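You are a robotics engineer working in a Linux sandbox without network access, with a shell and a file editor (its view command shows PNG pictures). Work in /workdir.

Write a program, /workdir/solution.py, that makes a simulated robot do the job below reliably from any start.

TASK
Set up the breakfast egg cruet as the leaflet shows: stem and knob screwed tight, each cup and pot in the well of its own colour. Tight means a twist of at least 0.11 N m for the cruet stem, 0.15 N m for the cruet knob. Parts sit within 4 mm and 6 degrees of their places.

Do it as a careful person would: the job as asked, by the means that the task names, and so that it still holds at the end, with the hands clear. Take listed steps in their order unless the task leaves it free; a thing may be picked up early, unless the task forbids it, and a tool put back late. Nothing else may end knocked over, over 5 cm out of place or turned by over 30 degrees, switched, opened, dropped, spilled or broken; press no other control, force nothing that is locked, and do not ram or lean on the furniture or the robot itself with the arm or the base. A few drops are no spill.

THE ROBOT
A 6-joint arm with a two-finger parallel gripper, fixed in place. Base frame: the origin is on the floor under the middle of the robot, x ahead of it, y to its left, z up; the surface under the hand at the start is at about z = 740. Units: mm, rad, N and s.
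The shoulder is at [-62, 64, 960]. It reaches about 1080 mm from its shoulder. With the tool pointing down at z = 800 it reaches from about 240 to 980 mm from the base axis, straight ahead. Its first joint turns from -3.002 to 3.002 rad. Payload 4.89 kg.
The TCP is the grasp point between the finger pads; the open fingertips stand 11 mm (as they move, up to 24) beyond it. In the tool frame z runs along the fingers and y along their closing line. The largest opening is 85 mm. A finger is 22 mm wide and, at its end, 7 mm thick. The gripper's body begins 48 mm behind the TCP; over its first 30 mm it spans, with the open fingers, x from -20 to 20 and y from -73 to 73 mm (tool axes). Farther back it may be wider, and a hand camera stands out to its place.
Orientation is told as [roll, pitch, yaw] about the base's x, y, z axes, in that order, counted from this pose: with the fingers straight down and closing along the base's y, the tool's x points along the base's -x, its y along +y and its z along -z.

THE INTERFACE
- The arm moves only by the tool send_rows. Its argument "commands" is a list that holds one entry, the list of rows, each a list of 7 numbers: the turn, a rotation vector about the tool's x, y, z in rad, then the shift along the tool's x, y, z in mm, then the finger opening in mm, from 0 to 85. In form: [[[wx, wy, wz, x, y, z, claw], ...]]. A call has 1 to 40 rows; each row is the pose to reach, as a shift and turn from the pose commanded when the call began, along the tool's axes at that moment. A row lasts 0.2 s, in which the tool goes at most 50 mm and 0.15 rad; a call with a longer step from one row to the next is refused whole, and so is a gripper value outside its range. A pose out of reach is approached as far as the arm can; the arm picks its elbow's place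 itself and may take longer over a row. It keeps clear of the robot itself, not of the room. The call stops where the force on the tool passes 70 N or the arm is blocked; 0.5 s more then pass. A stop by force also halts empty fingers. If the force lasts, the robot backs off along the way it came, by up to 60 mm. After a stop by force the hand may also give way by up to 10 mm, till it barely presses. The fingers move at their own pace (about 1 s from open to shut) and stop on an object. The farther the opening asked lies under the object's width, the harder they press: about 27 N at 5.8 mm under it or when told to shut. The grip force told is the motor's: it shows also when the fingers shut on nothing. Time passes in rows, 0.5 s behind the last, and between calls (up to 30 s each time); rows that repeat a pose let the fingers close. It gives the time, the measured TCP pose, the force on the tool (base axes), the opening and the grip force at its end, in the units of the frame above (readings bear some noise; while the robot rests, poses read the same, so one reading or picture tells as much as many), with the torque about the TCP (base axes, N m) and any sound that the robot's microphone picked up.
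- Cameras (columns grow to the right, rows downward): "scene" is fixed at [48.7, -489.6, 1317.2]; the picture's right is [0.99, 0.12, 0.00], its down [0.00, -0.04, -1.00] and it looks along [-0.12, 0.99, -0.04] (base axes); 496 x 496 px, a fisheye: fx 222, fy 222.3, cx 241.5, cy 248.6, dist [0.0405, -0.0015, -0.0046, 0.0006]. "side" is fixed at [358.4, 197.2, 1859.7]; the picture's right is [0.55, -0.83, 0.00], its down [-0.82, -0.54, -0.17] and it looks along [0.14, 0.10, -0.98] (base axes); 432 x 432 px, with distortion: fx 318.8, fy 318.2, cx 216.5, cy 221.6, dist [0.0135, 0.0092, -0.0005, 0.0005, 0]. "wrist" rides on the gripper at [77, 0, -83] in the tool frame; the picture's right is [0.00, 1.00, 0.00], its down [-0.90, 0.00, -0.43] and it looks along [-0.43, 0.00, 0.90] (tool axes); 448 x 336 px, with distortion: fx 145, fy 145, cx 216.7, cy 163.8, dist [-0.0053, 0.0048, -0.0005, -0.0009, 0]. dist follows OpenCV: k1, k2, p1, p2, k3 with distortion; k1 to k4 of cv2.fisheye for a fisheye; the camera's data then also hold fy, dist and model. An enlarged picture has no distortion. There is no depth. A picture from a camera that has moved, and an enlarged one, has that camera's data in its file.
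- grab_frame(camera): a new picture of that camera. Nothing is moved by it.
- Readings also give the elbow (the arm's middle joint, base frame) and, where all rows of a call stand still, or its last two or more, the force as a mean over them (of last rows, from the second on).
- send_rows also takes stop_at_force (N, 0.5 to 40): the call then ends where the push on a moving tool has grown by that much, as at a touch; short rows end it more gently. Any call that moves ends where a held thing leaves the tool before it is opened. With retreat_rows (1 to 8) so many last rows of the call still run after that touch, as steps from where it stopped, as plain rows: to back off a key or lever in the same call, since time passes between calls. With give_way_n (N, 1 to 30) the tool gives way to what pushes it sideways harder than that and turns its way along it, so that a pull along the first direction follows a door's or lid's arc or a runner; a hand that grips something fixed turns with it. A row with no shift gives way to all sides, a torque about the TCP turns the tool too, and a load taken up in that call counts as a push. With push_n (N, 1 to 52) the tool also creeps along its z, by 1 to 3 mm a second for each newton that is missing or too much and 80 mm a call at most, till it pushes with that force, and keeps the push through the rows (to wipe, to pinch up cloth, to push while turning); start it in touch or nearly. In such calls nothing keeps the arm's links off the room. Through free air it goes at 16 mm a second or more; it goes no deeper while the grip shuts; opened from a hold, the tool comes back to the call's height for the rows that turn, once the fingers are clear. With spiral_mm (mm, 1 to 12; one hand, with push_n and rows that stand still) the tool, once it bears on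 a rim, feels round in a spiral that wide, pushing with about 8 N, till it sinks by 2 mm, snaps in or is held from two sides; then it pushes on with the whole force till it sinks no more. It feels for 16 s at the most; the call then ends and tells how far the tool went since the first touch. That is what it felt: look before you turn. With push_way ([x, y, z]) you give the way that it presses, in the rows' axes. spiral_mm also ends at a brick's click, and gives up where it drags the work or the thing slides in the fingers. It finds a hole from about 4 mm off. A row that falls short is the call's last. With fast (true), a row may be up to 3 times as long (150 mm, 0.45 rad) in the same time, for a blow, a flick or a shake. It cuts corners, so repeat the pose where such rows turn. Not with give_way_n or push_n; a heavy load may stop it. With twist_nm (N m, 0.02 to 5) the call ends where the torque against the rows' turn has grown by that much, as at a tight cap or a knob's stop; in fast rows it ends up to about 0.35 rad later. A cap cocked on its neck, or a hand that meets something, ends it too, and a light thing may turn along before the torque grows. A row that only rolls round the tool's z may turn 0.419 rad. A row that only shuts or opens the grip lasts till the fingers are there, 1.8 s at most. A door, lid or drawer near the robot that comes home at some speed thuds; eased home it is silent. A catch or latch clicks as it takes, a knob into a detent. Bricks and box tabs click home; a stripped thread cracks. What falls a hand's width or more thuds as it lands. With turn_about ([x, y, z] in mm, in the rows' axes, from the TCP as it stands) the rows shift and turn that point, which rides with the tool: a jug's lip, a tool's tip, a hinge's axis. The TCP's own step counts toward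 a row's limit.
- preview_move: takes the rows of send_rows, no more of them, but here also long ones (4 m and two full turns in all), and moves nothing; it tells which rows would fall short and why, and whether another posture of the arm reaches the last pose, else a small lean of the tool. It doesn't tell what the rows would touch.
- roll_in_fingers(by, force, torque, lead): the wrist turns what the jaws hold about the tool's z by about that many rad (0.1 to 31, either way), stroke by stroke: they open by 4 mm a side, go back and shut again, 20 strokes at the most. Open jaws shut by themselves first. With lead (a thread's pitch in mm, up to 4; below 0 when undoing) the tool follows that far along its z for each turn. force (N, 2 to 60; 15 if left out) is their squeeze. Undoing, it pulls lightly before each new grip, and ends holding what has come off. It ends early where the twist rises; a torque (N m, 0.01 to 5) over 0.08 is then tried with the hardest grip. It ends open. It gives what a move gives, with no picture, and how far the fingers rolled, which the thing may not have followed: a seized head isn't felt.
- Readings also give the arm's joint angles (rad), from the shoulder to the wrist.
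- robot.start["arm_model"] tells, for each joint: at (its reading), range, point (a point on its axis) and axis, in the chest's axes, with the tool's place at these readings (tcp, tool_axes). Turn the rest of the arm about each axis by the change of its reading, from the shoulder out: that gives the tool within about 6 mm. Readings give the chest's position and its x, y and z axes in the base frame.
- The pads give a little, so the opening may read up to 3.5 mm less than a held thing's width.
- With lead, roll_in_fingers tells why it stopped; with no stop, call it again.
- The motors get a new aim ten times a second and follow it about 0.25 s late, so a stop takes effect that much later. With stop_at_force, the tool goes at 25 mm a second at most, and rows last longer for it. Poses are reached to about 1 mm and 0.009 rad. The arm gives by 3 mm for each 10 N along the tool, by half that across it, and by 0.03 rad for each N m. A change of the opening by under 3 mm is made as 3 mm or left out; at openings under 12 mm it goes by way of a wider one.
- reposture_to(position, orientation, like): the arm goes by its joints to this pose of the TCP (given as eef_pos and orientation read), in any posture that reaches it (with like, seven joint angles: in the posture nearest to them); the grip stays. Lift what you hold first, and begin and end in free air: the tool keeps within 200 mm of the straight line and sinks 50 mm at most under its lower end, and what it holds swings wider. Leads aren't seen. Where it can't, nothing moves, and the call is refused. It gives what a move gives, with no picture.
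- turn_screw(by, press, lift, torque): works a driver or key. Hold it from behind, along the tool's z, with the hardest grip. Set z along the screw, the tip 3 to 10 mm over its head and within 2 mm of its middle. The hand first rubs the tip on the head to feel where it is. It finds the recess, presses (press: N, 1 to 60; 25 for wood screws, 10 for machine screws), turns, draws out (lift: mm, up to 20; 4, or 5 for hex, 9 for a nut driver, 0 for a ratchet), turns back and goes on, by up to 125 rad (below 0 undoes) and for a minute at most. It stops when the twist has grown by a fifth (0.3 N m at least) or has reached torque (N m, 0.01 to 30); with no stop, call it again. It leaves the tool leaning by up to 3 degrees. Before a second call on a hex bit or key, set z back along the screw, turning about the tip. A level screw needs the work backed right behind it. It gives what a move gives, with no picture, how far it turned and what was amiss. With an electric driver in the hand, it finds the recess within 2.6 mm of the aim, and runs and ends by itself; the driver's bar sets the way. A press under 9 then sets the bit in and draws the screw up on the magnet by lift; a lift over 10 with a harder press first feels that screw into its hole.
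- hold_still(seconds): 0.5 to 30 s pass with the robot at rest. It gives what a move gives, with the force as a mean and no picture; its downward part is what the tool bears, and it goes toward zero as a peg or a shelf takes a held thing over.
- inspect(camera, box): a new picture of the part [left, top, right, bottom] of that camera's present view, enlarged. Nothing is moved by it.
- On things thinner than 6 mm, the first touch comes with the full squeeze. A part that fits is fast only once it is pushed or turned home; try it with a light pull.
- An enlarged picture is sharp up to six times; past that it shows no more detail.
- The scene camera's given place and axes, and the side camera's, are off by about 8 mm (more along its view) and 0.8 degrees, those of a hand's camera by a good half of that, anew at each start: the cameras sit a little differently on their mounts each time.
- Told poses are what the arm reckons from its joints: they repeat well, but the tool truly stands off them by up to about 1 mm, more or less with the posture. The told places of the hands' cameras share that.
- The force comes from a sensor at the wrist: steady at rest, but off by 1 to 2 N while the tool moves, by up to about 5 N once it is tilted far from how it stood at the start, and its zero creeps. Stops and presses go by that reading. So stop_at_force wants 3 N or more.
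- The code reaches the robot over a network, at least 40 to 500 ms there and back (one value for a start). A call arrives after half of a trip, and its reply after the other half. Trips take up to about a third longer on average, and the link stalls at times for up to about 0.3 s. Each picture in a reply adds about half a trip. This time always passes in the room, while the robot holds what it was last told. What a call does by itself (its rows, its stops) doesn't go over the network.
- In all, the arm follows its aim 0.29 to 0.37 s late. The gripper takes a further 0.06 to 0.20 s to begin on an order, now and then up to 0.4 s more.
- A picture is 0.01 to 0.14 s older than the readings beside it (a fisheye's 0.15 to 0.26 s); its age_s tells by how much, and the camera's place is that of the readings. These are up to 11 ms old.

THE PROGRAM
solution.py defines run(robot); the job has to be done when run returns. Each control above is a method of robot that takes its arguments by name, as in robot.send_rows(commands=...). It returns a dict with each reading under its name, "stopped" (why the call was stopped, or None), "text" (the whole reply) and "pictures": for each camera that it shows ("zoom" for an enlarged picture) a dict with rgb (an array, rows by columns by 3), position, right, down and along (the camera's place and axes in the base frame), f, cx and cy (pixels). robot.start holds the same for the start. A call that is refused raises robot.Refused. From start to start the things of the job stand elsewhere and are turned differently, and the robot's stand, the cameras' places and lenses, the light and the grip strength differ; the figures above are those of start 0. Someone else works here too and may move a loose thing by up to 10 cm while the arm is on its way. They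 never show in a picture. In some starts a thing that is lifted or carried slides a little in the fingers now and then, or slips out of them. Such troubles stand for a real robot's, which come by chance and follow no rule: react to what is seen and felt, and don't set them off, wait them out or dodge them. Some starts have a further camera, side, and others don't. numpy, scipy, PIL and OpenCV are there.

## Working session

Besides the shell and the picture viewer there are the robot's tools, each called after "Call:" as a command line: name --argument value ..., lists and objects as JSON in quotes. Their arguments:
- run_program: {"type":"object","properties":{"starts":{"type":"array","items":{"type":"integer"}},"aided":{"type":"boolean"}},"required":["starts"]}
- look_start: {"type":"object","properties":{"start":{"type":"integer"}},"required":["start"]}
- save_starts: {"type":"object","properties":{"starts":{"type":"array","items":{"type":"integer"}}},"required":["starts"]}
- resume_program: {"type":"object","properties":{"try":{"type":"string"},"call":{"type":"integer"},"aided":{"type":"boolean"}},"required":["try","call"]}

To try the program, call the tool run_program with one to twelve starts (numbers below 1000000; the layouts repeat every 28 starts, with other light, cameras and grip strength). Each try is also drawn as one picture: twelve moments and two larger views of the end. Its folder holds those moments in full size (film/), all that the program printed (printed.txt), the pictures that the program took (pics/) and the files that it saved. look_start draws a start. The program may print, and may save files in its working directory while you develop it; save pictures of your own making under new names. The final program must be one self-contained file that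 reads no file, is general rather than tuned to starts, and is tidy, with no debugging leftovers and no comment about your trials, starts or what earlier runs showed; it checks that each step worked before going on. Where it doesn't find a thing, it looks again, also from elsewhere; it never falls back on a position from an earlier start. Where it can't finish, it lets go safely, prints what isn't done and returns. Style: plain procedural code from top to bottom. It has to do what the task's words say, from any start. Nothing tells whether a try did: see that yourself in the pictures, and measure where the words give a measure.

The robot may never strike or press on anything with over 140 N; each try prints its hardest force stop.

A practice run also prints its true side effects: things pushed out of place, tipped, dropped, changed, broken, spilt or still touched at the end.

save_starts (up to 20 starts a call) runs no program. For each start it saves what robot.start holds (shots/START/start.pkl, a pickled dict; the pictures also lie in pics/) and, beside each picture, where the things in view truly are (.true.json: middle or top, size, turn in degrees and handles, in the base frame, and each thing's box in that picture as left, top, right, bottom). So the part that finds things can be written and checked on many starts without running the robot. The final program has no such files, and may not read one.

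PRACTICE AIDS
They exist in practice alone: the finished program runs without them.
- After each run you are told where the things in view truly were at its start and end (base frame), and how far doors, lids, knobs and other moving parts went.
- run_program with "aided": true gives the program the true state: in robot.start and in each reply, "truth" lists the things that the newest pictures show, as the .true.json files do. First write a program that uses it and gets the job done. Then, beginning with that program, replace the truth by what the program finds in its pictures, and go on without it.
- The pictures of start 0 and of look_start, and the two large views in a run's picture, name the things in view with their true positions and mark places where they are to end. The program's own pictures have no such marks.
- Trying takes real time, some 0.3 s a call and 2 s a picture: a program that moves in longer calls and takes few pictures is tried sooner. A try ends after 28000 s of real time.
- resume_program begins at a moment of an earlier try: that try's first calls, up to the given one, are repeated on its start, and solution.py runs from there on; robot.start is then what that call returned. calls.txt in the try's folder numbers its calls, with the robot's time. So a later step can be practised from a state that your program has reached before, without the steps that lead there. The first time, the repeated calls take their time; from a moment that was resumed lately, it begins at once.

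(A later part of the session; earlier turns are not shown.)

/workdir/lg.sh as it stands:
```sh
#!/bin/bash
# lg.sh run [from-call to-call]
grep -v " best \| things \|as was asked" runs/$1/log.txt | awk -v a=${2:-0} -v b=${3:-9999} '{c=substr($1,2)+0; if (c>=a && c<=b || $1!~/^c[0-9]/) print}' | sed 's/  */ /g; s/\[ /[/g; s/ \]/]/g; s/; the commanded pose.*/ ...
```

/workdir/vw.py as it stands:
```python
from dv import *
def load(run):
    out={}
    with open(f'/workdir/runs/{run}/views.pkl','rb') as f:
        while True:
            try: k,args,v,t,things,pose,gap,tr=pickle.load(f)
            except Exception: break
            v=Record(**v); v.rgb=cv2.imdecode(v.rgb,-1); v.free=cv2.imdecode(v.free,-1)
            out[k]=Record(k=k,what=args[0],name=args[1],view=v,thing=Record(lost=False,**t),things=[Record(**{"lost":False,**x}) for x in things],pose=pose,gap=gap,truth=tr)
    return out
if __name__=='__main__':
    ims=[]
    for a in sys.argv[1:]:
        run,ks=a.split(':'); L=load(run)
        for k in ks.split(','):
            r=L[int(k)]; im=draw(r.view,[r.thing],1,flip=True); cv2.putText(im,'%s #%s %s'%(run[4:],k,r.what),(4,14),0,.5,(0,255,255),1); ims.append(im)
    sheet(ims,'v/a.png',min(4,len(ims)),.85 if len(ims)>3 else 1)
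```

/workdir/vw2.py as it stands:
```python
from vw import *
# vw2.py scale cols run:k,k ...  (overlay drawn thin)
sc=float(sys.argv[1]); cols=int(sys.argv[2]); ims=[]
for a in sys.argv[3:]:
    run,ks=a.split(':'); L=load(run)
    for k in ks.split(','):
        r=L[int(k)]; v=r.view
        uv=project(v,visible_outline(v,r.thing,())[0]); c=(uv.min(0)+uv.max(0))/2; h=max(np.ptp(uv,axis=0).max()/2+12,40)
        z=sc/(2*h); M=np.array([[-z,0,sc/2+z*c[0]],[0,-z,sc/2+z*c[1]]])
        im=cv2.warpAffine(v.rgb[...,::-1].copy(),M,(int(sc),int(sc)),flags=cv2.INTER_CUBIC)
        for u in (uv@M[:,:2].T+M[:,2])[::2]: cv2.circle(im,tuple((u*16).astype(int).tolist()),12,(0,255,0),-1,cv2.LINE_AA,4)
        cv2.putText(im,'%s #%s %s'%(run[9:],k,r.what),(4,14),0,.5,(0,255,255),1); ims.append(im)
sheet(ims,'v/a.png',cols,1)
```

```bash
cd /workdir && grep "^108[0-9] " runs/024_start120/full.txt | cut -c1-520; grep "^108[0-9] " runs/024_start120/log.txt | head; grep -v " things " runs/024_start120/log.txt | awk '{c=substr($1,2)+0; if (c>=1077 && c<=1090) print}' | sed 's/  */ /g' | cut -c1-200; grep " things " runs/024_start120/log.txt | head -1 | fold -w 200
```

```text
1080 send_rows {'commands': (2, [0.0, 0.0, 0.0, 0.0, 0.0, 0.0, 0.0])} -> time_s: 2701.9 | eef_pos: [501.6, 670.3, 767.3] | orientation: [-0.002, 0.0, 0.819] | wrist_force: [1.1, 0.4, -0.6] | mean force: [0.96, 0.29, -0.55] | ft_torque: [-0.05, 0.12, 0.05] | finger_gap: 6.5 | gripper_force: 32.2 | joint angles: [0.822, 0.967, 0.0, 1.115, 2.082, 1.573, 0.003] | elbow: [293.0, 261.2, 1201.0] | joints allow a turn about the tool's z of: [2.967, -2.967] | chest position: [0.0, 0.2, 959.9] | chest axes: [[1.0, 0.0, 0.0],
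1081 send_rows {'commands': (6, [-0.0, -0.0, -0.0, 0.15, -0.15, -25.14, 0.0]), 'stop_at_force': 12.0} -> time_s: 2703.8 | eef_pos: [501.3, 670.3, 792.1] | orientation: [-0.002, 0.0, 0.819] | wrist_force: [1.5, 0.1, -0.9] | ft_torque: [-0.01, 0.18, 0.02] | finger_gap: 6.5 | gripper_force: 32.5 | joint angles: [0.822, 0.937, 0.0, 1.105, 2.04, 1.573, 0.003] | elbow: [288.0, 254.9, 1212.1] | joints allow a turn about the tool's z of: [2.967, -2.967] | chest position: [0.0, 0.2, 959.9] | chest axes: [[1.0, 0.0, 0.0], [0
1082 send_rows {'commands': (20, [0.01, -0.01, 1.56, 110.21, -10.47, -55.94, 0.0])} -> time_s: 2708.7 | eef_pos: [434.1, 582.7, 848.4] | orientation: [0.003, -0.009, -0.738] | wrist_force: [1.6, 0.3, -2.0] | ft_torque: [0.02, 0.24, 0.04] | finger_gap: 6.5 | gripper_force: 32.0 | joint angles: [0.808, 0.628, 0.0, 1.518, 2.15, 1.58, 1.546] | elbow: [228.1, 185.9, 1304.1] | joints allow a turn about the tool's z of: [1.396, -4.538] | chest position: [0.0, 0.2, 959.9] | chest axes: [[1.0, 0.0, 0.0], [0.0, 1.0, 0.0], [0
1083 send_rows {'commands': (20, [0.02, -0.01, 1.32, 13.64, 34.2, 42.27, 0.0])} -> time_s: 2712.6 | eef_pos: [442.5, 609.7, 848.9] | orientation: [0.001, -0.023, -2.061] | wrist_force: [1.2, -0.1, -0.4] | ft_torque: [0.02, 0.15, 0.03] | finger_gap: 6.5 | gripper_force: 32.2 | joint angles: [0.826, 0.695, 0.0, 1.393, 2.065, 1.578, 2.887] | elbow: [239.0, 205.2, 1286.8] | joints allow a turn about the tool's z of: [0.175, -5.934] | chest position: [0.0, 0.2, 959.9] | chest axes: [[1.0, 0.0, 0.0], [0.0, 1.0, 0.0], [0.
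1084 send_rows {'commands': (2, [0.0, -0.0, -0.0, -1.15, 0.05, -49.99, 0.0])} -> time_s: 2713.7 | eef_pos: [442.5, 609.4, 899.1] | orientation: [0.002, -0.023, -2.063] | wrist_force: [1.4, -0.5, -0.9] | ft_torque: [0.07, 0.17, 0.0] | finger_gap: 6.5 | gripper_force: 32.0 | joint angles: [0.826, 0.641, 0.0, 1.344, 1.962, 1.578, 2.887] | elbow: [227.0, 191.0, 1301.0] | joints allow a turn about the tool's z of: [0.175, -5.934] | chest position: [0.0, 0.2, 959.9] | chest axes: [[1.0, 0.0, 0.0], [0.0, 1.0, 0.0001], [0.
1085 send_rows {'commands': (10, [0.0, 0.0, 0.13, -48.4, 49.45, 94.24, 0.0])} -> time_s: 2715.9 | eef_pos: [463.0, 541.5, 848.9] | orientation: [0.0, -0.021, -2.196] | wrist_force: [0.6, 0.3, -0.6] | ft_torque: [-0.02, 0.03, 0.02] | finger_gap: 6.5 | gripper_force: 32.7 | joint angles: [0.733, 0.602, 0.0, 1.557, 2.136, 1.574, 2.929] | elbow: [233.8, 166.1, 1310.1] | joints allow a turn about the tool's z of: [0.0, -5.934] | chest position: [0.0, 0.2, 959.9] | chest axes: [[1.0, 0.0, 0.0], [0.0, 1.0, 0.0], [0.0, 0.0
1086 send_rows {'commands': (2, [0.0, 0.0, -0.0, -1.05, 0.0, -49.99, 0.0])} -> time_s: 2717.0 | eef_pos: [463.0, 541.8, 898.7] | orientation: [-0.002, -0.026, -2.195] | wrist_force: [1.4, -0.1, -0.8] | ft_torque: [0.01, 0.19, 0.02] | finger_gap: 6.5 | gripper_force: 32.2 | joint angles: [0.733, 0.545, 0.0, 1.504, 2.023, 1.576, 2.929] | elbow: [219.1, 152.9, 1323.0] | joints allow a turn about the tool's z of: [0.0, -5.934] | chest position: [0.0, 0.2, 959.9] | chest axes: [[1.0, 0.0, 0.0], [0.0, 1.0, 0.0], [0.0, 0.
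1087 send_rows {'commands': (20, [-0.0, -0.0, -0.0, 1.33, -0.15, 51.81, 0.0]), 'stop_at_force': 4.0} -> time_s: 2721.9 | eef_pos: [463.3, 542.1, 848.7] | orientation: [-0.002, -0.026, -2.195] | wrist_force: [1.6, -0.1, 0.0] | ft_torque: [0.02, 0.19, 0.03] | finger_gap: 6.5 | gripper_force: 32.0 | joint angles: [0.733, 0.604, 0.0, 1.55, 2.129, 1.576, 2.929] | elbow: [235.1, 167.0, 1310.1] | joints allow a turn about the tool's z of: [0.0, -5.934] | chest position: [0.0, 0.2, 959.9] | chest axes: [[1.0, 0.0, 0.0], [0
1088 send_rows {'commands': (2, [0.0, 0.0, 0.0, 0.0, 0.0, 0.0, 17.0])} -> time_s: 2723.4 | eef_pos: [463.3, 542.1, 848.8] | orientation: [-0.002, -0.026, -2.195] | wrist_force: [1.5, -0.2, -0.4] | mean force: [1.53, -0.12, -0.19] | ft_torque: [0.05, 0.16, 0.04] | finger_gap: 16.7 | gripper_force: 0.0 | joint angles: [0.733, 0.604, 0.0, 1.55, 2.129, 1.576, 2.929] | elbow: [235.1, 167.0, 1310.1] | joints allow a turn about the tool's z of: [0.0, -5.934] | chest position: [0.0, 0.2, 959.9] | chest axes: [[1.0, 0.0, 0.
1089 send_rows {'commands': (5, [-0.0, -0.0, 0.0, -0.62, 0.03, -75.1, 17.0])} -> time_s: 2725.1 | eef_pos: [463.3, 543.5, 923.4] | orientation: [-0.002, -0.026, -2.195] | wrist_force: [1.0, 0.3, -1.1] | mean force: [1.02, 0.0, -0.9] | ft_torque: [-0.04, 0.12, 0.02] | finger_gap: 16.7 | gripper_force: 0.2 | joint angles: [0.735, 0.522, 0.0, 1.47, 1.967, 1.576, 2.93] | elbow: [212.9, 147.0, 1328.3] | joints allow a turn about the tool's z of: [0.0, -5.934] | chest position: [0.0, 0.2, 959.9] | chest axes: [[1.0, 0.0,
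c1077 t2694 confirm spoon <spoon [466.1 632.6 744.1] yaw -43.1 s 0.75> [ 0.27 -0.04 -0.05] [ 0.21 0.03 -0.11] #268 
c1077 t2694 best 8.05 [501.6 670.54 767.15 0.82 0. ] 
c1080 t2702 closed spoon Grip(height=52, width=7, skew=0) 6.50 [-0. -0.24 0.15 0. 0. ] [ 1.1 0.4 -0.6] False 
c1081 t2704 draw out [0. 0. 0. 0. 0.] 24.44 
c1081 t2704 best 7.67 [447.33 616.78 767.82 -2.06 0.02] 
c1083 t2713 !! send_rows stopped in row 17: the force on the tool passed its limit at 70 N (the readings are from after the stop); the commanded pose is now the measured one 
c1084 t2714 STUCK putting down the hand met something on its way 
c1084 t2714 best 7.65 [462.33 541.78 767.82 -2.19 0.02] 
c1085 t2716 !! send_rows stopped in row 8: the force on the tool passed its limit at 70 N (the readings are from after the stop); the commanded pose is now the measured one 
c1086 t2717 STUCK putting down the hand met something on its way 
c43 t68 things <base [612.5 347.4 740. ] yaw 40.0 s 0.92> <leaflet [833.7 514.8 740. ] yaw 47.6 s 0.93> <rack [554.6 724.5 740. ] yaw -44.6 s 0.70> <tray [853.  236.8 740. ] yaw 45.1 s 0.92> <stem [88
0.3 114.7 740. ] yaw 0.0 s 0.00> <ring [1048.7  335.9  740. ] yaw 0.0 s 0.00> <knob [940.  104.2 740. ] yaw 0.0 s 0.00> <cup [387.5 774.7 740. ] yaw 0.0 s 0.00> <cup [640.5 815.  740. ] yaw 0.0 s 0.00
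> <cup [569.7 515.7 740. ] yaw 0.0 s 0.00> <cup [382.9 521.3 740. ] yaw 0.0 s 0.00> <pot [285.6 799.6 740. ] yaw 0.0 s 0.00> <pot [436.  592.7 740. ] yaw 0.0 s 0.00> <egg [695.9 201.8 740. ] yaw 0.0 s
 0.00> <egg [985.1 209.6 740. ] yaw 0.0 s 0.00> <egg [706.4  91.  740. ] yaw 0.0 s 0.00> <egg [1092.  240.  740.] yaw 0.0 s 0.00> <spoon [496.9 781.4 754. ] yaw -44.6 s 0.00> <spoon [535.3 743.5 754. 
] yaw -44.6 s 0.00> <spoon [573.8 705.5 754. ] yaw -44.6 s 0.00> <spoon [612.2 667.6 754. ] yaw -44.6 s 0.00> 
```

```bash
cd /workdir && ls runs/024_start120/ runs/024_start120/film | head -40; python3 vw2.py 420 4 024_start120:268,269,270,271,278,297,298,299
```

```text
runs/024_start120/:
calls.txt
film
film.png
full.txt
log.txt
pics
printed.txt
solution.py
truths.txt
views.pkl

runs/024_start120/film:
00_0s.png
01_61s.png
02_211s.png
03_372s.png
04_676s.png
05_1070s.png
06_1657s.png
07_2037s.png
08_2514s.png
09_3118s.png
10_3833s.png
11_4549s.png
```

View /workdir/v/a.png

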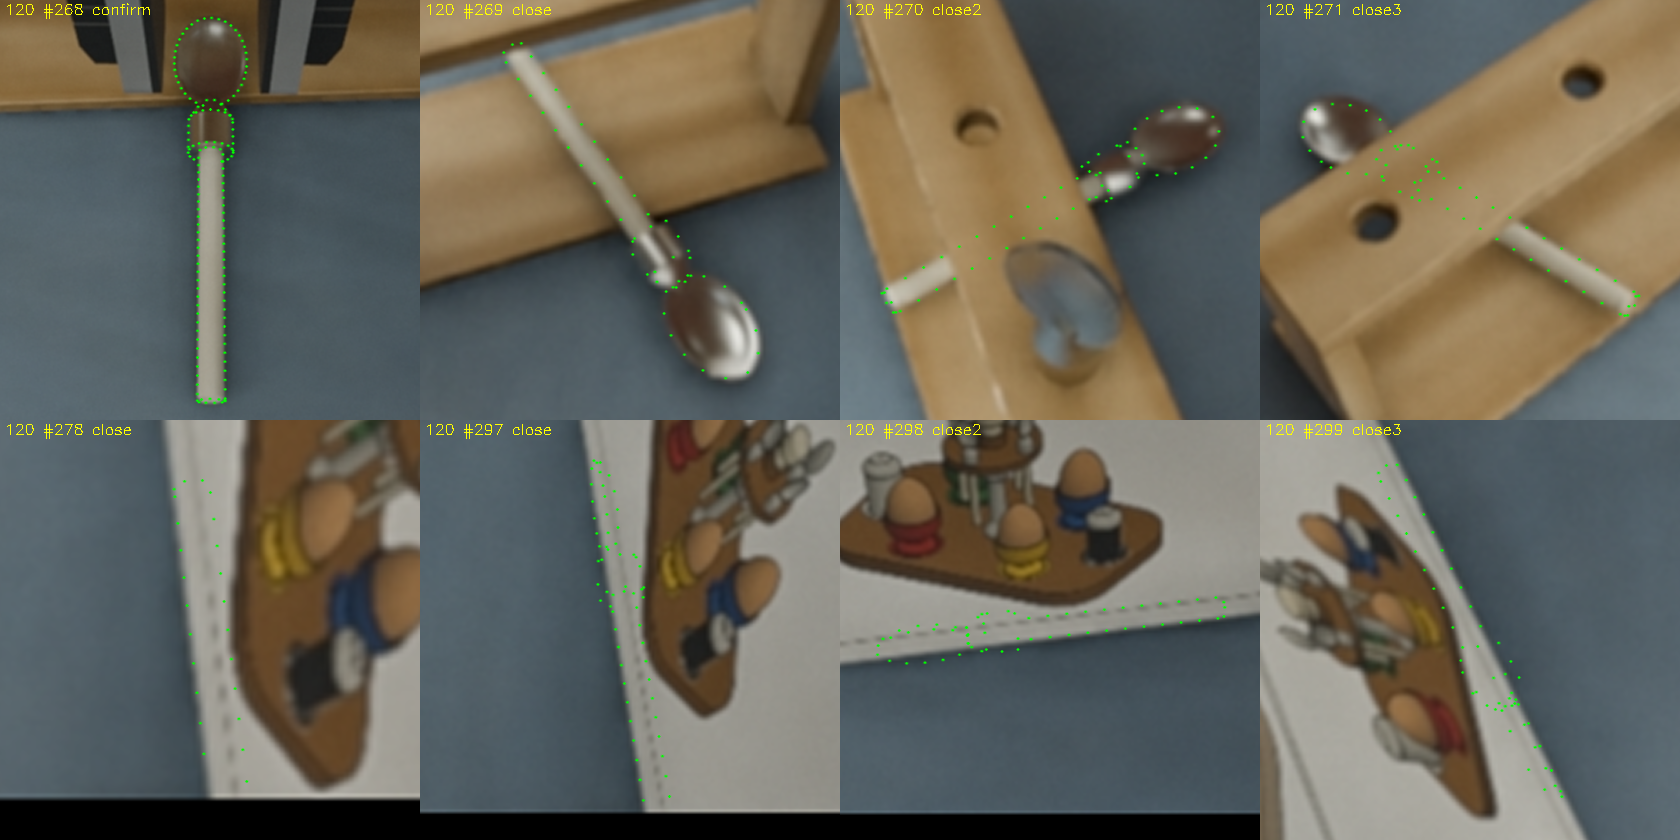

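```bash
cd /workdir && ./lg.sh 024_start120 | grep "rack" | cut -c1-200; grep -n "spoon" runs/024_start120/truths.txt | python3 -c "
import sys,ast
last=None
for l in sys.stdin:
    n,rest=l.split(':',1)[1].split(' ',1)
    T=[(t[1],t[3]) for t in ast.literal_eval(rest) if t[0]=='egg spoon']
    if T!=last and int(n)<1150: print(n,T)
    last=T
" | tail -40 | cut -c1-220
```

```text
c43 t68 board <rack [554.6 724.5 740] yaw 135.4 s 0.70> 
c918 t2410 board <rack [555.1 724.9 740] yaw -44.9 s 0.78> [0.55 0.44 0] #222 
c975 t2503 board <rack [555.1 724.8 740] yaw -45.0 s 0.78> [-0.04 -0.17 0] #241 
c996 t2545 board <rack [555 725.3 740] yaw -44.9 s 0.77> [-0.09 0.55 0] #245 
c1252 t3321 board <rack [555 725.4 740] yaw -44.9 s 0.03> [0.04 0.05 0] #315 
c1260 t3338 board searched <rack [458.9 590.1 740] yaw -106.3 s 0.45> [-96.03 -135.27 0] #316 
c1263 t3346 board <rack [459.2 589.8 740] yaw -106.3 s 0.53> [0.28 -0.31 0] #317 
c1389 t3833 board <rack [459.1 589.8 740] yaw -106.3 s 0.11> [-0.15 0.05 0] #346 
c1397 t3854 board searched <rack [471.6 586 740] yaw -117.8 s 0.70> [12.37 -3.72 0] #347 
c1400 t3859 board <rack [471.8 585.9 740] yaw -117.7 s 0.56> [0.22 -0.15 0] #349 
c1405 t3864 board <rack [471.9 585.9 740] yaw -117.7 s 0.55> [0.07 0.06 0] #351 
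c1410 t3869 board <rack [471.9 585.9 740] yaw -117.7 s 0.56> [-0.02 -0.01 0] #353 
c1415 t3873 board <rack [471.7 585.7 740] yaw -117.7 s 0.55> [-0.19 -0.25 0] #355 
c1420 t3878 board <rack [471.8 585.7 740] yaw -117.7 s 0.55> [0.16 0.02 0] #357 
c1425 t3883 board <rack [471.6 585.8 740] yaw -117.8 s 0.55> [-0.23 0.12 0] #359 
c1430 t3888 board <rack [471.6 585.8 740] yaw -117.7 s 0.52> [0.01 0.01 0] #361 
c1435 t3892 board <rack [471.8 585.7 740] yaw -117.7 s 0.55> [0.18 -0.16 0] #363 
c1440 t3897 board <rack [471.7 585.6 740] yaw -117.7 s 0.57> [-0.09 -0.09 0] #365 
c1445 t3902 board <rack [471.8 585.5 740] yaw -117.7 s 0.57> [0.13 -0.04 0] #367 
c1450 t3907 board <rack [471.4 585.6 740] yaw -117.7 s 0.56> [-0.41 0.09 0] #369 
c1458 t3918 board <rack [470.8 585.7 740] yaw -117.6 s 0.40> [-0.61 0.05 0] #371 
c1466 t3939 board searched <rack [468.7 586.7 740] yaw -119.1 s 0.76> [-2.73 1.08 0] #372 
c1469 t3944 board <rack [468.6 586.5 740] yaw -119.1 s 0.56> [-0.07 -0.18 0] #374 
c1476 t3953 board <rack [468.8 586.2 740] yaw -119.1 s 0.24> [0.13 -0.32 0] #376 
c1485 t3976 board searched <rack [464.1 588.8 740] yaw -121.1 s 0.75> [-4.53 2.28 0] #377 
c1488 t3980 board <rack [464.1 588.6 740] yaw -121.1 s 0.54> [0.04 -0.15 0] #379 
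c1497 t3992 board <rack [463.4 588.8 740] yaw -121.0 s 0.34> [-0.75 0.13 0] #381 
c1506 t4014 board searched <rack [460.7 589.9 740] yaw -122.5 s 0.74> [-3.47 1.26 0] #382 
c1509 t4019 board <rack [460.8 589.9 740] yaw -122.6 s 0.74> [0.1 -0.04 0] #384 
c1518 t4031 board <rack [459.9 590.3 740] yaw -122.5 s 0.59> [-0.88 0.46 0] #386 
c1527 t4042 board <rack [459.6 590.5 740] yaw -122.5 s 0.66> [-0.27 0.18 0] #388 
c1534 t4052 board <rack [459.5 590.7 740] yaw -122.6 s 0.64> [-0.16 0.16 0] #390 
c1541 t4061 board <rack [459.1 591 740] yaw -122.6 s 0.75> [-0.37 0.33 0] #392 
c1550 t4072 board <rack [458.9 591.1 740] yaw -122.7 s 0.59> [-0.21 0.07 0] #394 
c1557 t4082 board <rack [458.6 591.3 740] yaw -122.7 s 0.76> [-0.23 0.26 0] #396 
c1621 t4307 board <rack [458.5 591.4 740] yaw -122.9 s 0.49> [-0.1 0.04 0] #411 
c1628 t4316 board <rack [458.1 591.6 740] yaw -123.0 s 0.47> [-0.45 0.19 0] #413 
c1647 t4386 board <rack [457.7 591.7 740] yaw -123.5 s 0.60> [-0.4 0.16 0] #418 
c1668 t4429 board <rack [457.4 591.5 740] yaw -123.8 s 0.71> [-0.33 -0.23 0] #422 
1 [([497.0, 782.0, 812.0], -45.0), ([536.0, 744.0, 812.0], -45.0), ([574.0, 706.0, 812.0], -45.0), ([612.0, 668.0, 812.0], -45.0)]
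1082 [([590.0, 373.0, 844.0], -142.0), ([439.0, 578.0, 827.0], -132.0), ([502.0, 521.0, 823.0], -59.0), ([525.0, 473.0, 815.0], -45.0)]
1083 [([590.0, 373.0, 844.0], -142.0), ([439.0, 603.0, 827.0], 152.0), ([432.0, 496.0, 812.0], -97.0), ([416.0, 445.0, 812.0], -91.0)]
1084 [([590.0, 373.0, 844.0], -142.0), ([439.0, 603.0, 877.0], 152.0), ([432.0, 496.0, 812.0], -97.0), ([416.0, 445.0, 812.0], -91.0)]
1085 [([590.0, 373.0, 844.0], -142.0), ([459.0, 536.0, 831.0], 150.0), ([432.0, 496.0, 813.0], -67.0), ([415.0, 444.0, 812.0], -89.0)]
1086 [([590.0, 373.0, 844.0], -142.0), ([459.0, 537.0, 881.0], 151.0), ([431.0, 495.0, 812.0], -68.0), ([415.0, 444.0, 812.0], -89.0)]
1087 [([590.0, 373.0, 844.0], -142.0), ([459.0, 537.0, 831.0], 151.0), ([432.0, 495.0, 812.0], -67.0), ([415.0, 444.0, 812.0], -89.0)]
1088 [([590.0, 373.0, 844.0], -142.0), ([465.0, 527.0, 818.0], 143.0), ([431.0, 495.0, 812.0], -67.0), ([415.0, 444.0, 812.0], -89.0)]
1089 [([590.0, 373.0, 844.0], -142.0), ([476.0, 556.0, 749.0], -91.0), ([431.0, 495.0, 812.0], -67.0), ([415.0, 444.0, 812.0], -89.0)]
1149 [([590.0, 373.0, 844.0], -142.0), ([476.0, 557.0, 748.0], -91.0), ([431.0, 495.0, 812.0], -67.0), ([415.0, 444.0, 812.0], -89.0)]
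```

```bash
cd /workdir && tail -5 runs/024_start118/log.txt | cut -c1-220; tail -3 runs/024_start118/calls.txt | cut -c1-200; ls -la --time-style=full-iso runs/024_start118/ | head -14; for s in 112 113 114 115 116 117 119 120 121; do tail -1 runs/024_start$s/log.txt | cut -c1-100; done; for s in runs/023_*; do tail -1 $s/log.txt | cut -c1-100; done
```

```text
c3659 t10477 hanging <head [546.1 598.4 754.1] yaw 126.4 s 0.30> #872 
c3659 t10477 close spoon <spoon [540.6 601.7 825.5] yaw 40.9 s 0.81> 87.00 #873 | true-seen [-0.1  0.6  1.4] tilt 87 yaw 41.0
c3659 t10477 close2 spoon #874 | true-seen [-0.1  0.6  1.4] tilt 87 yaw 41.0
c3659 t10477 close3 spoon #875 | true-seen [-0.1  0.6  1.4] tilt 87 yaw 41.0
c3659 t10477 best 21.10 [501.98 651.46 851.41  -0.91   0.63] 
3658 10476.9 s send_rows
3659 10477.0 s inspect
3660 10510.2 s send_rows
total 198676
drwxr-xr-x   4 agent agent      4096 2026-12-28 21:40:15.152021943 +0000 .
drwxr-xr-x 120 agent agent      4096 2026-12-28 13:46:33.426983152 +0000 ..
-rw-r--r--   1 agent agent     83600 1970-01-01 00:00:00.000000000 +0000 calls.txt
drwxr-xr-x   2 agent agent      4096 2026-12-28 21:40:14.648021925 +0000 film
-rw-r--r--   1 agent agent   1078920 1970-01-01 00:00:00.000000000 +0000 film.png
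-rw-r--r--   1 agent agent   1374532 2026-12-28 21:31:55.068003665 +0000 full.txt
-rw-r--r--   1 agent agent    141513 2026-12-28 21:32:34.952005123 +0000 log.txt
drwxr-xr-x   2 agent agent    118784 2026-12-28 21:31:55.063008476 +0000 pics
-rw-r--r--   1 agent agent       489 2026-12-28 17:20:18.567877387 +0000 printed.txt
-rw-r--r--   1 agent agent     92421 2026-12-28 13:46:02.462286991 +0000 solution.py
-rw-r--r--   1 agent agent   2906400 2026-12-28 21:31:55.068003665 +0000 truths.txt
-rw-r--r--   1 agent agent 197598501 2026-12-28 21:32:31.584005000 +0000 views.pkl
c741 t2063 end; real seconds 5611.00 cpu 367.14 
c883 t2932 end; real seconds 7055.93 cpu 659.43 
c749 t1839 end; real seconds 5057.82 cpu 337.56 
c1062 t3147 end; real seconds 7933.27 cpu 732.11 
c804 t1974 end; real seconds 5247.45 cpu 289.55 
c631 t1353 end; real seconds 3831.11 cpu 208.73 
c1058 t2724 end; real seconds 6520.71 cpu 554.07 
c1766 t4549 end; real seconds 11594.42 cpu 1411.55 
c1285 t3581 end; real seconds 8831.21 cpu 803.19 
c509 t1225 end; real seconds 3440.51 cpu 116.71 
c481 t1300 end; real seconds 3596.40 cpu 111.59 
c584 t1503 end; real seconds 4141.31 cpu 135.79 
c483 t1277 end; real seconds 3716.18 cpu 112.41 
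c496 t1258 end; real seconds 3517.05 cpu 116.26 
c488 t1130 end; real seconds 3289.92 cpu 104.71 
c541 t1260 end; real seconds 3530.68 cpu 143.72 
c475 t1203 end; real seconds 3477.60 cpu 110.58 
c550 t1194 end; real seconds 3285.95 cpu 139.25 
c539 t1484 end; real seconds 4058.09 cpu 129.45 
c461 t1110 end; real seconds 3238.38 cpu 101.77 
c530 t1329 end; real seconds 3817.67 cpu 127.39 
```

```bash
cd /workdir && cat mock.py; cat edit.py; cat score.py
```

```text
"""kinematic mock: control flow and planning with perfect sight, with random drops"""
import dv,sys,traceback
from dv import *
G=dv.__dict__
LOG=[]
def note(*a,**k):
    if a[0]=='best' and a[1]<0: LOG.append('m%.0f/%.0f'%(a[1],np.degrees(a[2][4])))
    if a[0] in ('STUCK','STOPPED','BAD GRIP','LOST','making room') and 'slipped out' not in str(a): LOG.append(' '.join(str(x) for x in a[:3 if a[0]=='STUCK' else 2])[:70])
    if a[0]=='closed' and a[2] not in (GRIPS[a[1].split()[-1]][0],HANDLE): LOG.append(str(tuple(a[2])))
    if a[0]=='closed' and a[1]=='knob' and 'V' in __import__('os').environ: LOG.append(str(robot.job.pose.round(2))+str(robot.job.parts[2].axes[:,2].round(2)))
    if a[0]=='STUCK' and 'no room' in str(a): LOG.append(str([(p.kind,p.place.round(),p.axes[:,2].round(2),bool(p.fallen),p is robot.job.held) for p in robot.job.parts if p.astray or p is robot.job.held]))
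    if a[0]=='draw out' and abs(a[1]).max()>1: LOG.append('out%.0f'%np.linalg.norm(a[1]))
G['note']=note
G['print']=lambda t:LOG.append(t) if not t.startswith('Trouble') else None
_low=low_route
def low_(job,goal):
    r=_low(job,goal)
    if r is None: LOG.append('nolow '+job.held.kind)
    return r
G['low_route']=low_
class Robot:
    class Refused(Exception): pass
    def __init__(s,pose): s.p=pose[:3].copy(); s.R=tool_axes(pose); s.yaw=pose[3]; s.gap=85; s.held=None; s.rows=0
    def reply(s,stopped=None):
        yaw=s.yaw+wrap(bearing(s.R[:,1])-np.pi/2-s.yaw); s.yaw=yaw
        return {'eef_pos':s.p.copy(),'orientation':Rotation.from_matrix(s.R@np.diag([-1.,1,-1])).as_euler('xyz'),'joint angles':[yaw,0],'finger_gap':s.gap,'stopped':stopped,'wrist_force':[0,0,0]}
    def hold_still(s,seconds): return s.reply()
    def roll_in_fingers(s,**k):
        t=s.held; s.held=None; s.gap=35; st=site_of(s.job,t.part); t.place,t.axes=st.place,st.axes; return s.reply('twist')
    def drop(s):
        t=s.held; s.held=None; s.gap=s.job.opening; k=t.kind
        for _ in range(200):
            tilt=FALLEN[k]*(rng.random()<.75 or k=='spoon')*(k!='ring'); ax=turn(rng.uniform(0,7)*UP)@turn([0,tilt,0])@turn(np.pi/2*UP)
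            c=np.r_[(t.place if rng.random()<.4 else s.job.base.place)[:2]+rng.normal(0,45+_,2),TABLE]; q=thing_at(k,c+foot_height(k,tilt)*UP,ax)
            pts=np.array([on(q,0,0,h) for h in np.linspace(0,116 if k=='spoon' else PROFILES[k][-1][1],6)]); r=max(PROFILES[k])[0]
            oth=[o.true if hasattr(o,'true') else o for o in s.job.things if o is not t.part]
            if room_at(pts,oth).min()>r+1 and (_>60 or rng.random()<.3): break
            b=np.abs((pts-s.job.base.place)@s.job.base.axes)
            if b[:,0].max()<125 and b[:,1].max()<70 and room_at(pts,[o for o in oth if o.kind not in('base','ring','knob') and not (o.kind=='spoon' and o.place[2]>780)]).min()>(4 if k=='spoon' else r): q.place[2]+=DECK; break
        t.place,t.axes=q.place,q.axes; LOG.append('[drop %s t%.0f r%.0f z%.0f room %.0f]'%(k,np.degrees(tilt),span(c,SHOULDER),q.place[2],room_at(pts,[o for o in oth if o.kind!='base' or q.place[2]<TABLE+foot_height(k,tilt)+1]).min()-r))
    def send_rows(s,commands,stop_at_force=None,twist_nm=None,**k):
        if twist_nm: return s.reply('the torque grew')
        p0,R0=s.p.copy(),s.R.copy(); assert len(commands[0])<=40
        for row in commands[0]:
            s.rows+=1
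            p,R=p0+R0@row[3:6],R0@turn(np.array(row[:3]))
            assert np.linalg.norm(p-s.p)<=50 and Rotation.from_matrix(s.R.T@R).magnitude()<=.15,('step',np.linalg.norm(p-s.p),Rotation.from_matrix(s.R.T@R).magnitude())
            assert 0<=row[6]<=85
            t=s.held
            if t and stop_at_force:
                foot=p+R@t.rel[0]; st=site_of(s.job,t.part); floor=TABLE+foot_height(t.kind,tilt_of(t))
                if span(foot,st.place)<5 and t.kind!='spoon':
                    floor=st.place[2]+t.part.rest
                    if t.kind in THREADED and t.place[2]<floor-.5 and p[2]>s.p[2]: return s.reply('force')
                if foot[2]<floor and p[2]<s.p[2]: return s.reply('force')
            s.p,s.R=p,R; s.reply()
            if t:
                t.place,t.axes=p+R@t.rel[0],R@t.rel[1]
                if row[6]>1 and row[6]>s.gap:
                    s.held=None; st=site_of(s.job,t.part)
                    if span(t.place,st.place)<5: t.place,t.axes=st.place,st.axes
                    elif t.kind=='spoon' and tilt_of(t)<.2: t.place=on(s.job.rack,*t.part.home)
                    elif tilt_of(t)<.2: t.place[2]=TABLE; t.axes=upright(t.axes)
                elif not stop_at_force and not t.dropped and t.place[2]>800 and rng.random()<P: t.dropped=True; s.drop(); return s.reply('left')
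            if not s.held:
                s.gap=row[6]
                if row[6] in (0,37,41,47,50) and (row[6]==0 or s.job.opening<max(q.grip.width for q in s.job.parts if q.kind=='egg')):
                    pad=p+R[:,2]*18
                    for q in s.job.parts:
                        t=q.true
                        if not q.fixed and row[6]<q.grip.width and np.linalg.norm(on(t,0,0,q.grip.height)-pad)<14: s.held=t; s.gap=q.grip.width; t.rel=((t.place-p)@R,R.T@t.axes)
                        elif q.fixed and q.kind in THREADED and np.linalg.norm(on(t,0,0,q.grip.height)-pad)<14: s.gap=q.grip.width
        return s.reply()
def same(thing,score=.9): r=Record(**vars(thing)); r.score=score; return r
def confirm_(job,part):
    if np.linalg.norm(part.true.place-part.place)>9: part.lost=True; return False
    return True
G.update(look=lambda *a:None,refine=lambda v,t,*a,**k:same(t),search=lambda v,k,p,t,*a:thing_at(k,p[len(p)//2],t[len(t)//2]),confirm=confirm_,
  likely_poses=lambda job,v,part,c,r,p:[same(thing_at(part.kind,part.true.place,part.true.axes),.9 if span(middle_of(part.true),c)<r else .1)],find_hanging=lambda *a:thing_at('spoon',[0,0,0]),
  shows_seated=lambda job,part,v:in_seat(job,part,part.true))
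P=float(sys.argv[1])
for seed in map(int,sys.argv[2:]):
    s=seed%28; rng=np.random.default_rng(seed); LOG.clear(); t0=time.time()
    things=[Record(**{**t,'lost':False}) for t in pickle.load(open(f'v/things{s}.pkl','rb'))]
    base,leaf,rack,tray=things[:4]
    if rack.axes[:,1]@(rack.place-SHOULDER)<0: rack.axes=turn(np.pi*UP)@rack.axes
    robot=Robot(np.r_[base.place[:2]*.8,1150,bearing(base.place),0]); robot.start={**robot.reply(),'pictures':{'wrist':0}}
    G['lens_of']=lambda *a:Record(eye=np.array([77,0,-83.]),axes=LEVEL,f=145,centre=np.array([216,163]))
    def survey_(job):
        robot.job=job; job.base,job.leaflet,job.rack=base,leaf,rack; job.things=things[:4]+job.parts; pool=things[4:]
        job.wells=dict(zip(('red','yellow','green','blue','white','black'),CUP_WELLS+POT_WELLS))
        for p in job.parts[:-4]:
            t=[t for t in pool if t.kind==p.kind and t.colour==p.colour][0]; pool.remove(t); p.place,p.lost=np.r_[t.place[:2],TABLE],False
        for p,h in zip(job.parts[-4:],RACK_HOLES): p.home,p.axes,p.stand,p.lost=(*h,14),rack.axes,rack,False; p.place=on(rack,*p.home)
        for p in job.parts: p.true=thing_at(p.kind,p.place,p.axes); p.true.part=p; p.true.dropped=False
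        job.footprints=np.float32([t.place[:2] for t in job.things])
    G['survey']=survey_
    try: run(robot)
    except Exception: traceback.print_exc()
    print(seed,' '.join(l for l in LOG if not l.startswith('LOST')),'tries',[p.tries for p in robot.job.parts],'rows',robot.rows,'%.0fs'%(time.time()-t0),flush=True)
def sub(f,*pairs):
    f='/workdir/src/'+{'a':'a_head','b':'b_vision','c':'c_arm','d':'d_scene','e':'e_task'}[f]+'.py'
    s=open(f).read()
    for a,b in pairs:
        assert s.count(a)==1,(a,s.count(a))
        s=s.replace(a,b)
    open(f,'w').write(s)
def redo(f,name,text):
    """replaces a whole function"""
    import re
    f='/workdir/src/'+{'a':'a_head','b':'b_vision','c':'c_arm','d':'d_scene','e':'e_task'}[f]+'.py'
    s=open(f).read()
    m=re.search(r'^def '+name+r'\(.*?(?=^\S|\Z)',s,re.S|re.M); assert m,name
    tail=m.group(0)[len(m.group(0).rstrip('\n')):]
    s=s[:m.start()]+(text.strip('\n')+tail if text else '')+s[m.end():]
    open(f,'w').write(s)
"""end errors of aided runs: worst (mm, tilt, yaw) per kind"""
import ast,sys,numpy as np,glob
def wrap(a,p): return (a+p/2)%p-p/2
def score(T):
    b=[t for t in T if t[0]=='cruet base'][0]; a=np.radians(b[3]); R=np.array([[np.cos(a),-np.sin(a),0],[np.sin(a),np.cos(a),0],[0,0,1]])
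    W=[(58,-50),(58,50),(-58,50),(-58,-50)]; H=[(34,0),(0,34),(-34,0),(0,-34)]
    P={'ring':[(0,0,103)],'cup':[(*w,18) for w in W],'egg':[(*w,49) for w in W],'pot':[(116,0,25),(-116,0,25)],'spoon':[(*h,89) for h in H]}
    out={}
    for n,c,tilt,yaw in T:
        k=n.split()[-1]
        if k not in P: continue
        q=(np.array(c)-b[1])@R; p=min(P[k],key=lambda p:np.linalg.norm(q-p)); e=np.linalg.norm(q-p)
        y=wrap(yaw-b[3],90) if k=='ring' else wrap(yaw-b[3]-np.degrees(np.arctan2(p[1],p[0]))-90,360) if k=='spoon' else 0
        out.setdefault(k,[]).append((e,tilt or 0,y))
    bad=any(e>4 or t>6 or abs(y)>6 for v in out.values() for e,t,y in v)
    return ('BAD ' if bad else 'ok  ')+' | '.join('%s%d %.1f t%d'%(k,len(v),max(x[0] for x in v),max(x[1] for x in v))+(' y'+','.join('%d'%round(x[2]) for x in v) if k in('ring','spoon') else '') for k,v in out.items())
if __name__=='__main__':
  for run in sys.argv[1:]:
    for d in sorted(glob.glob(f'/workdir/runs/{run}*')):
        L=open(d+'/truths.txt').readlines()
        if L: print(d.split('/')[-1],score(ast.literal_eval(L[-1].split(' ',1)[1])))
```

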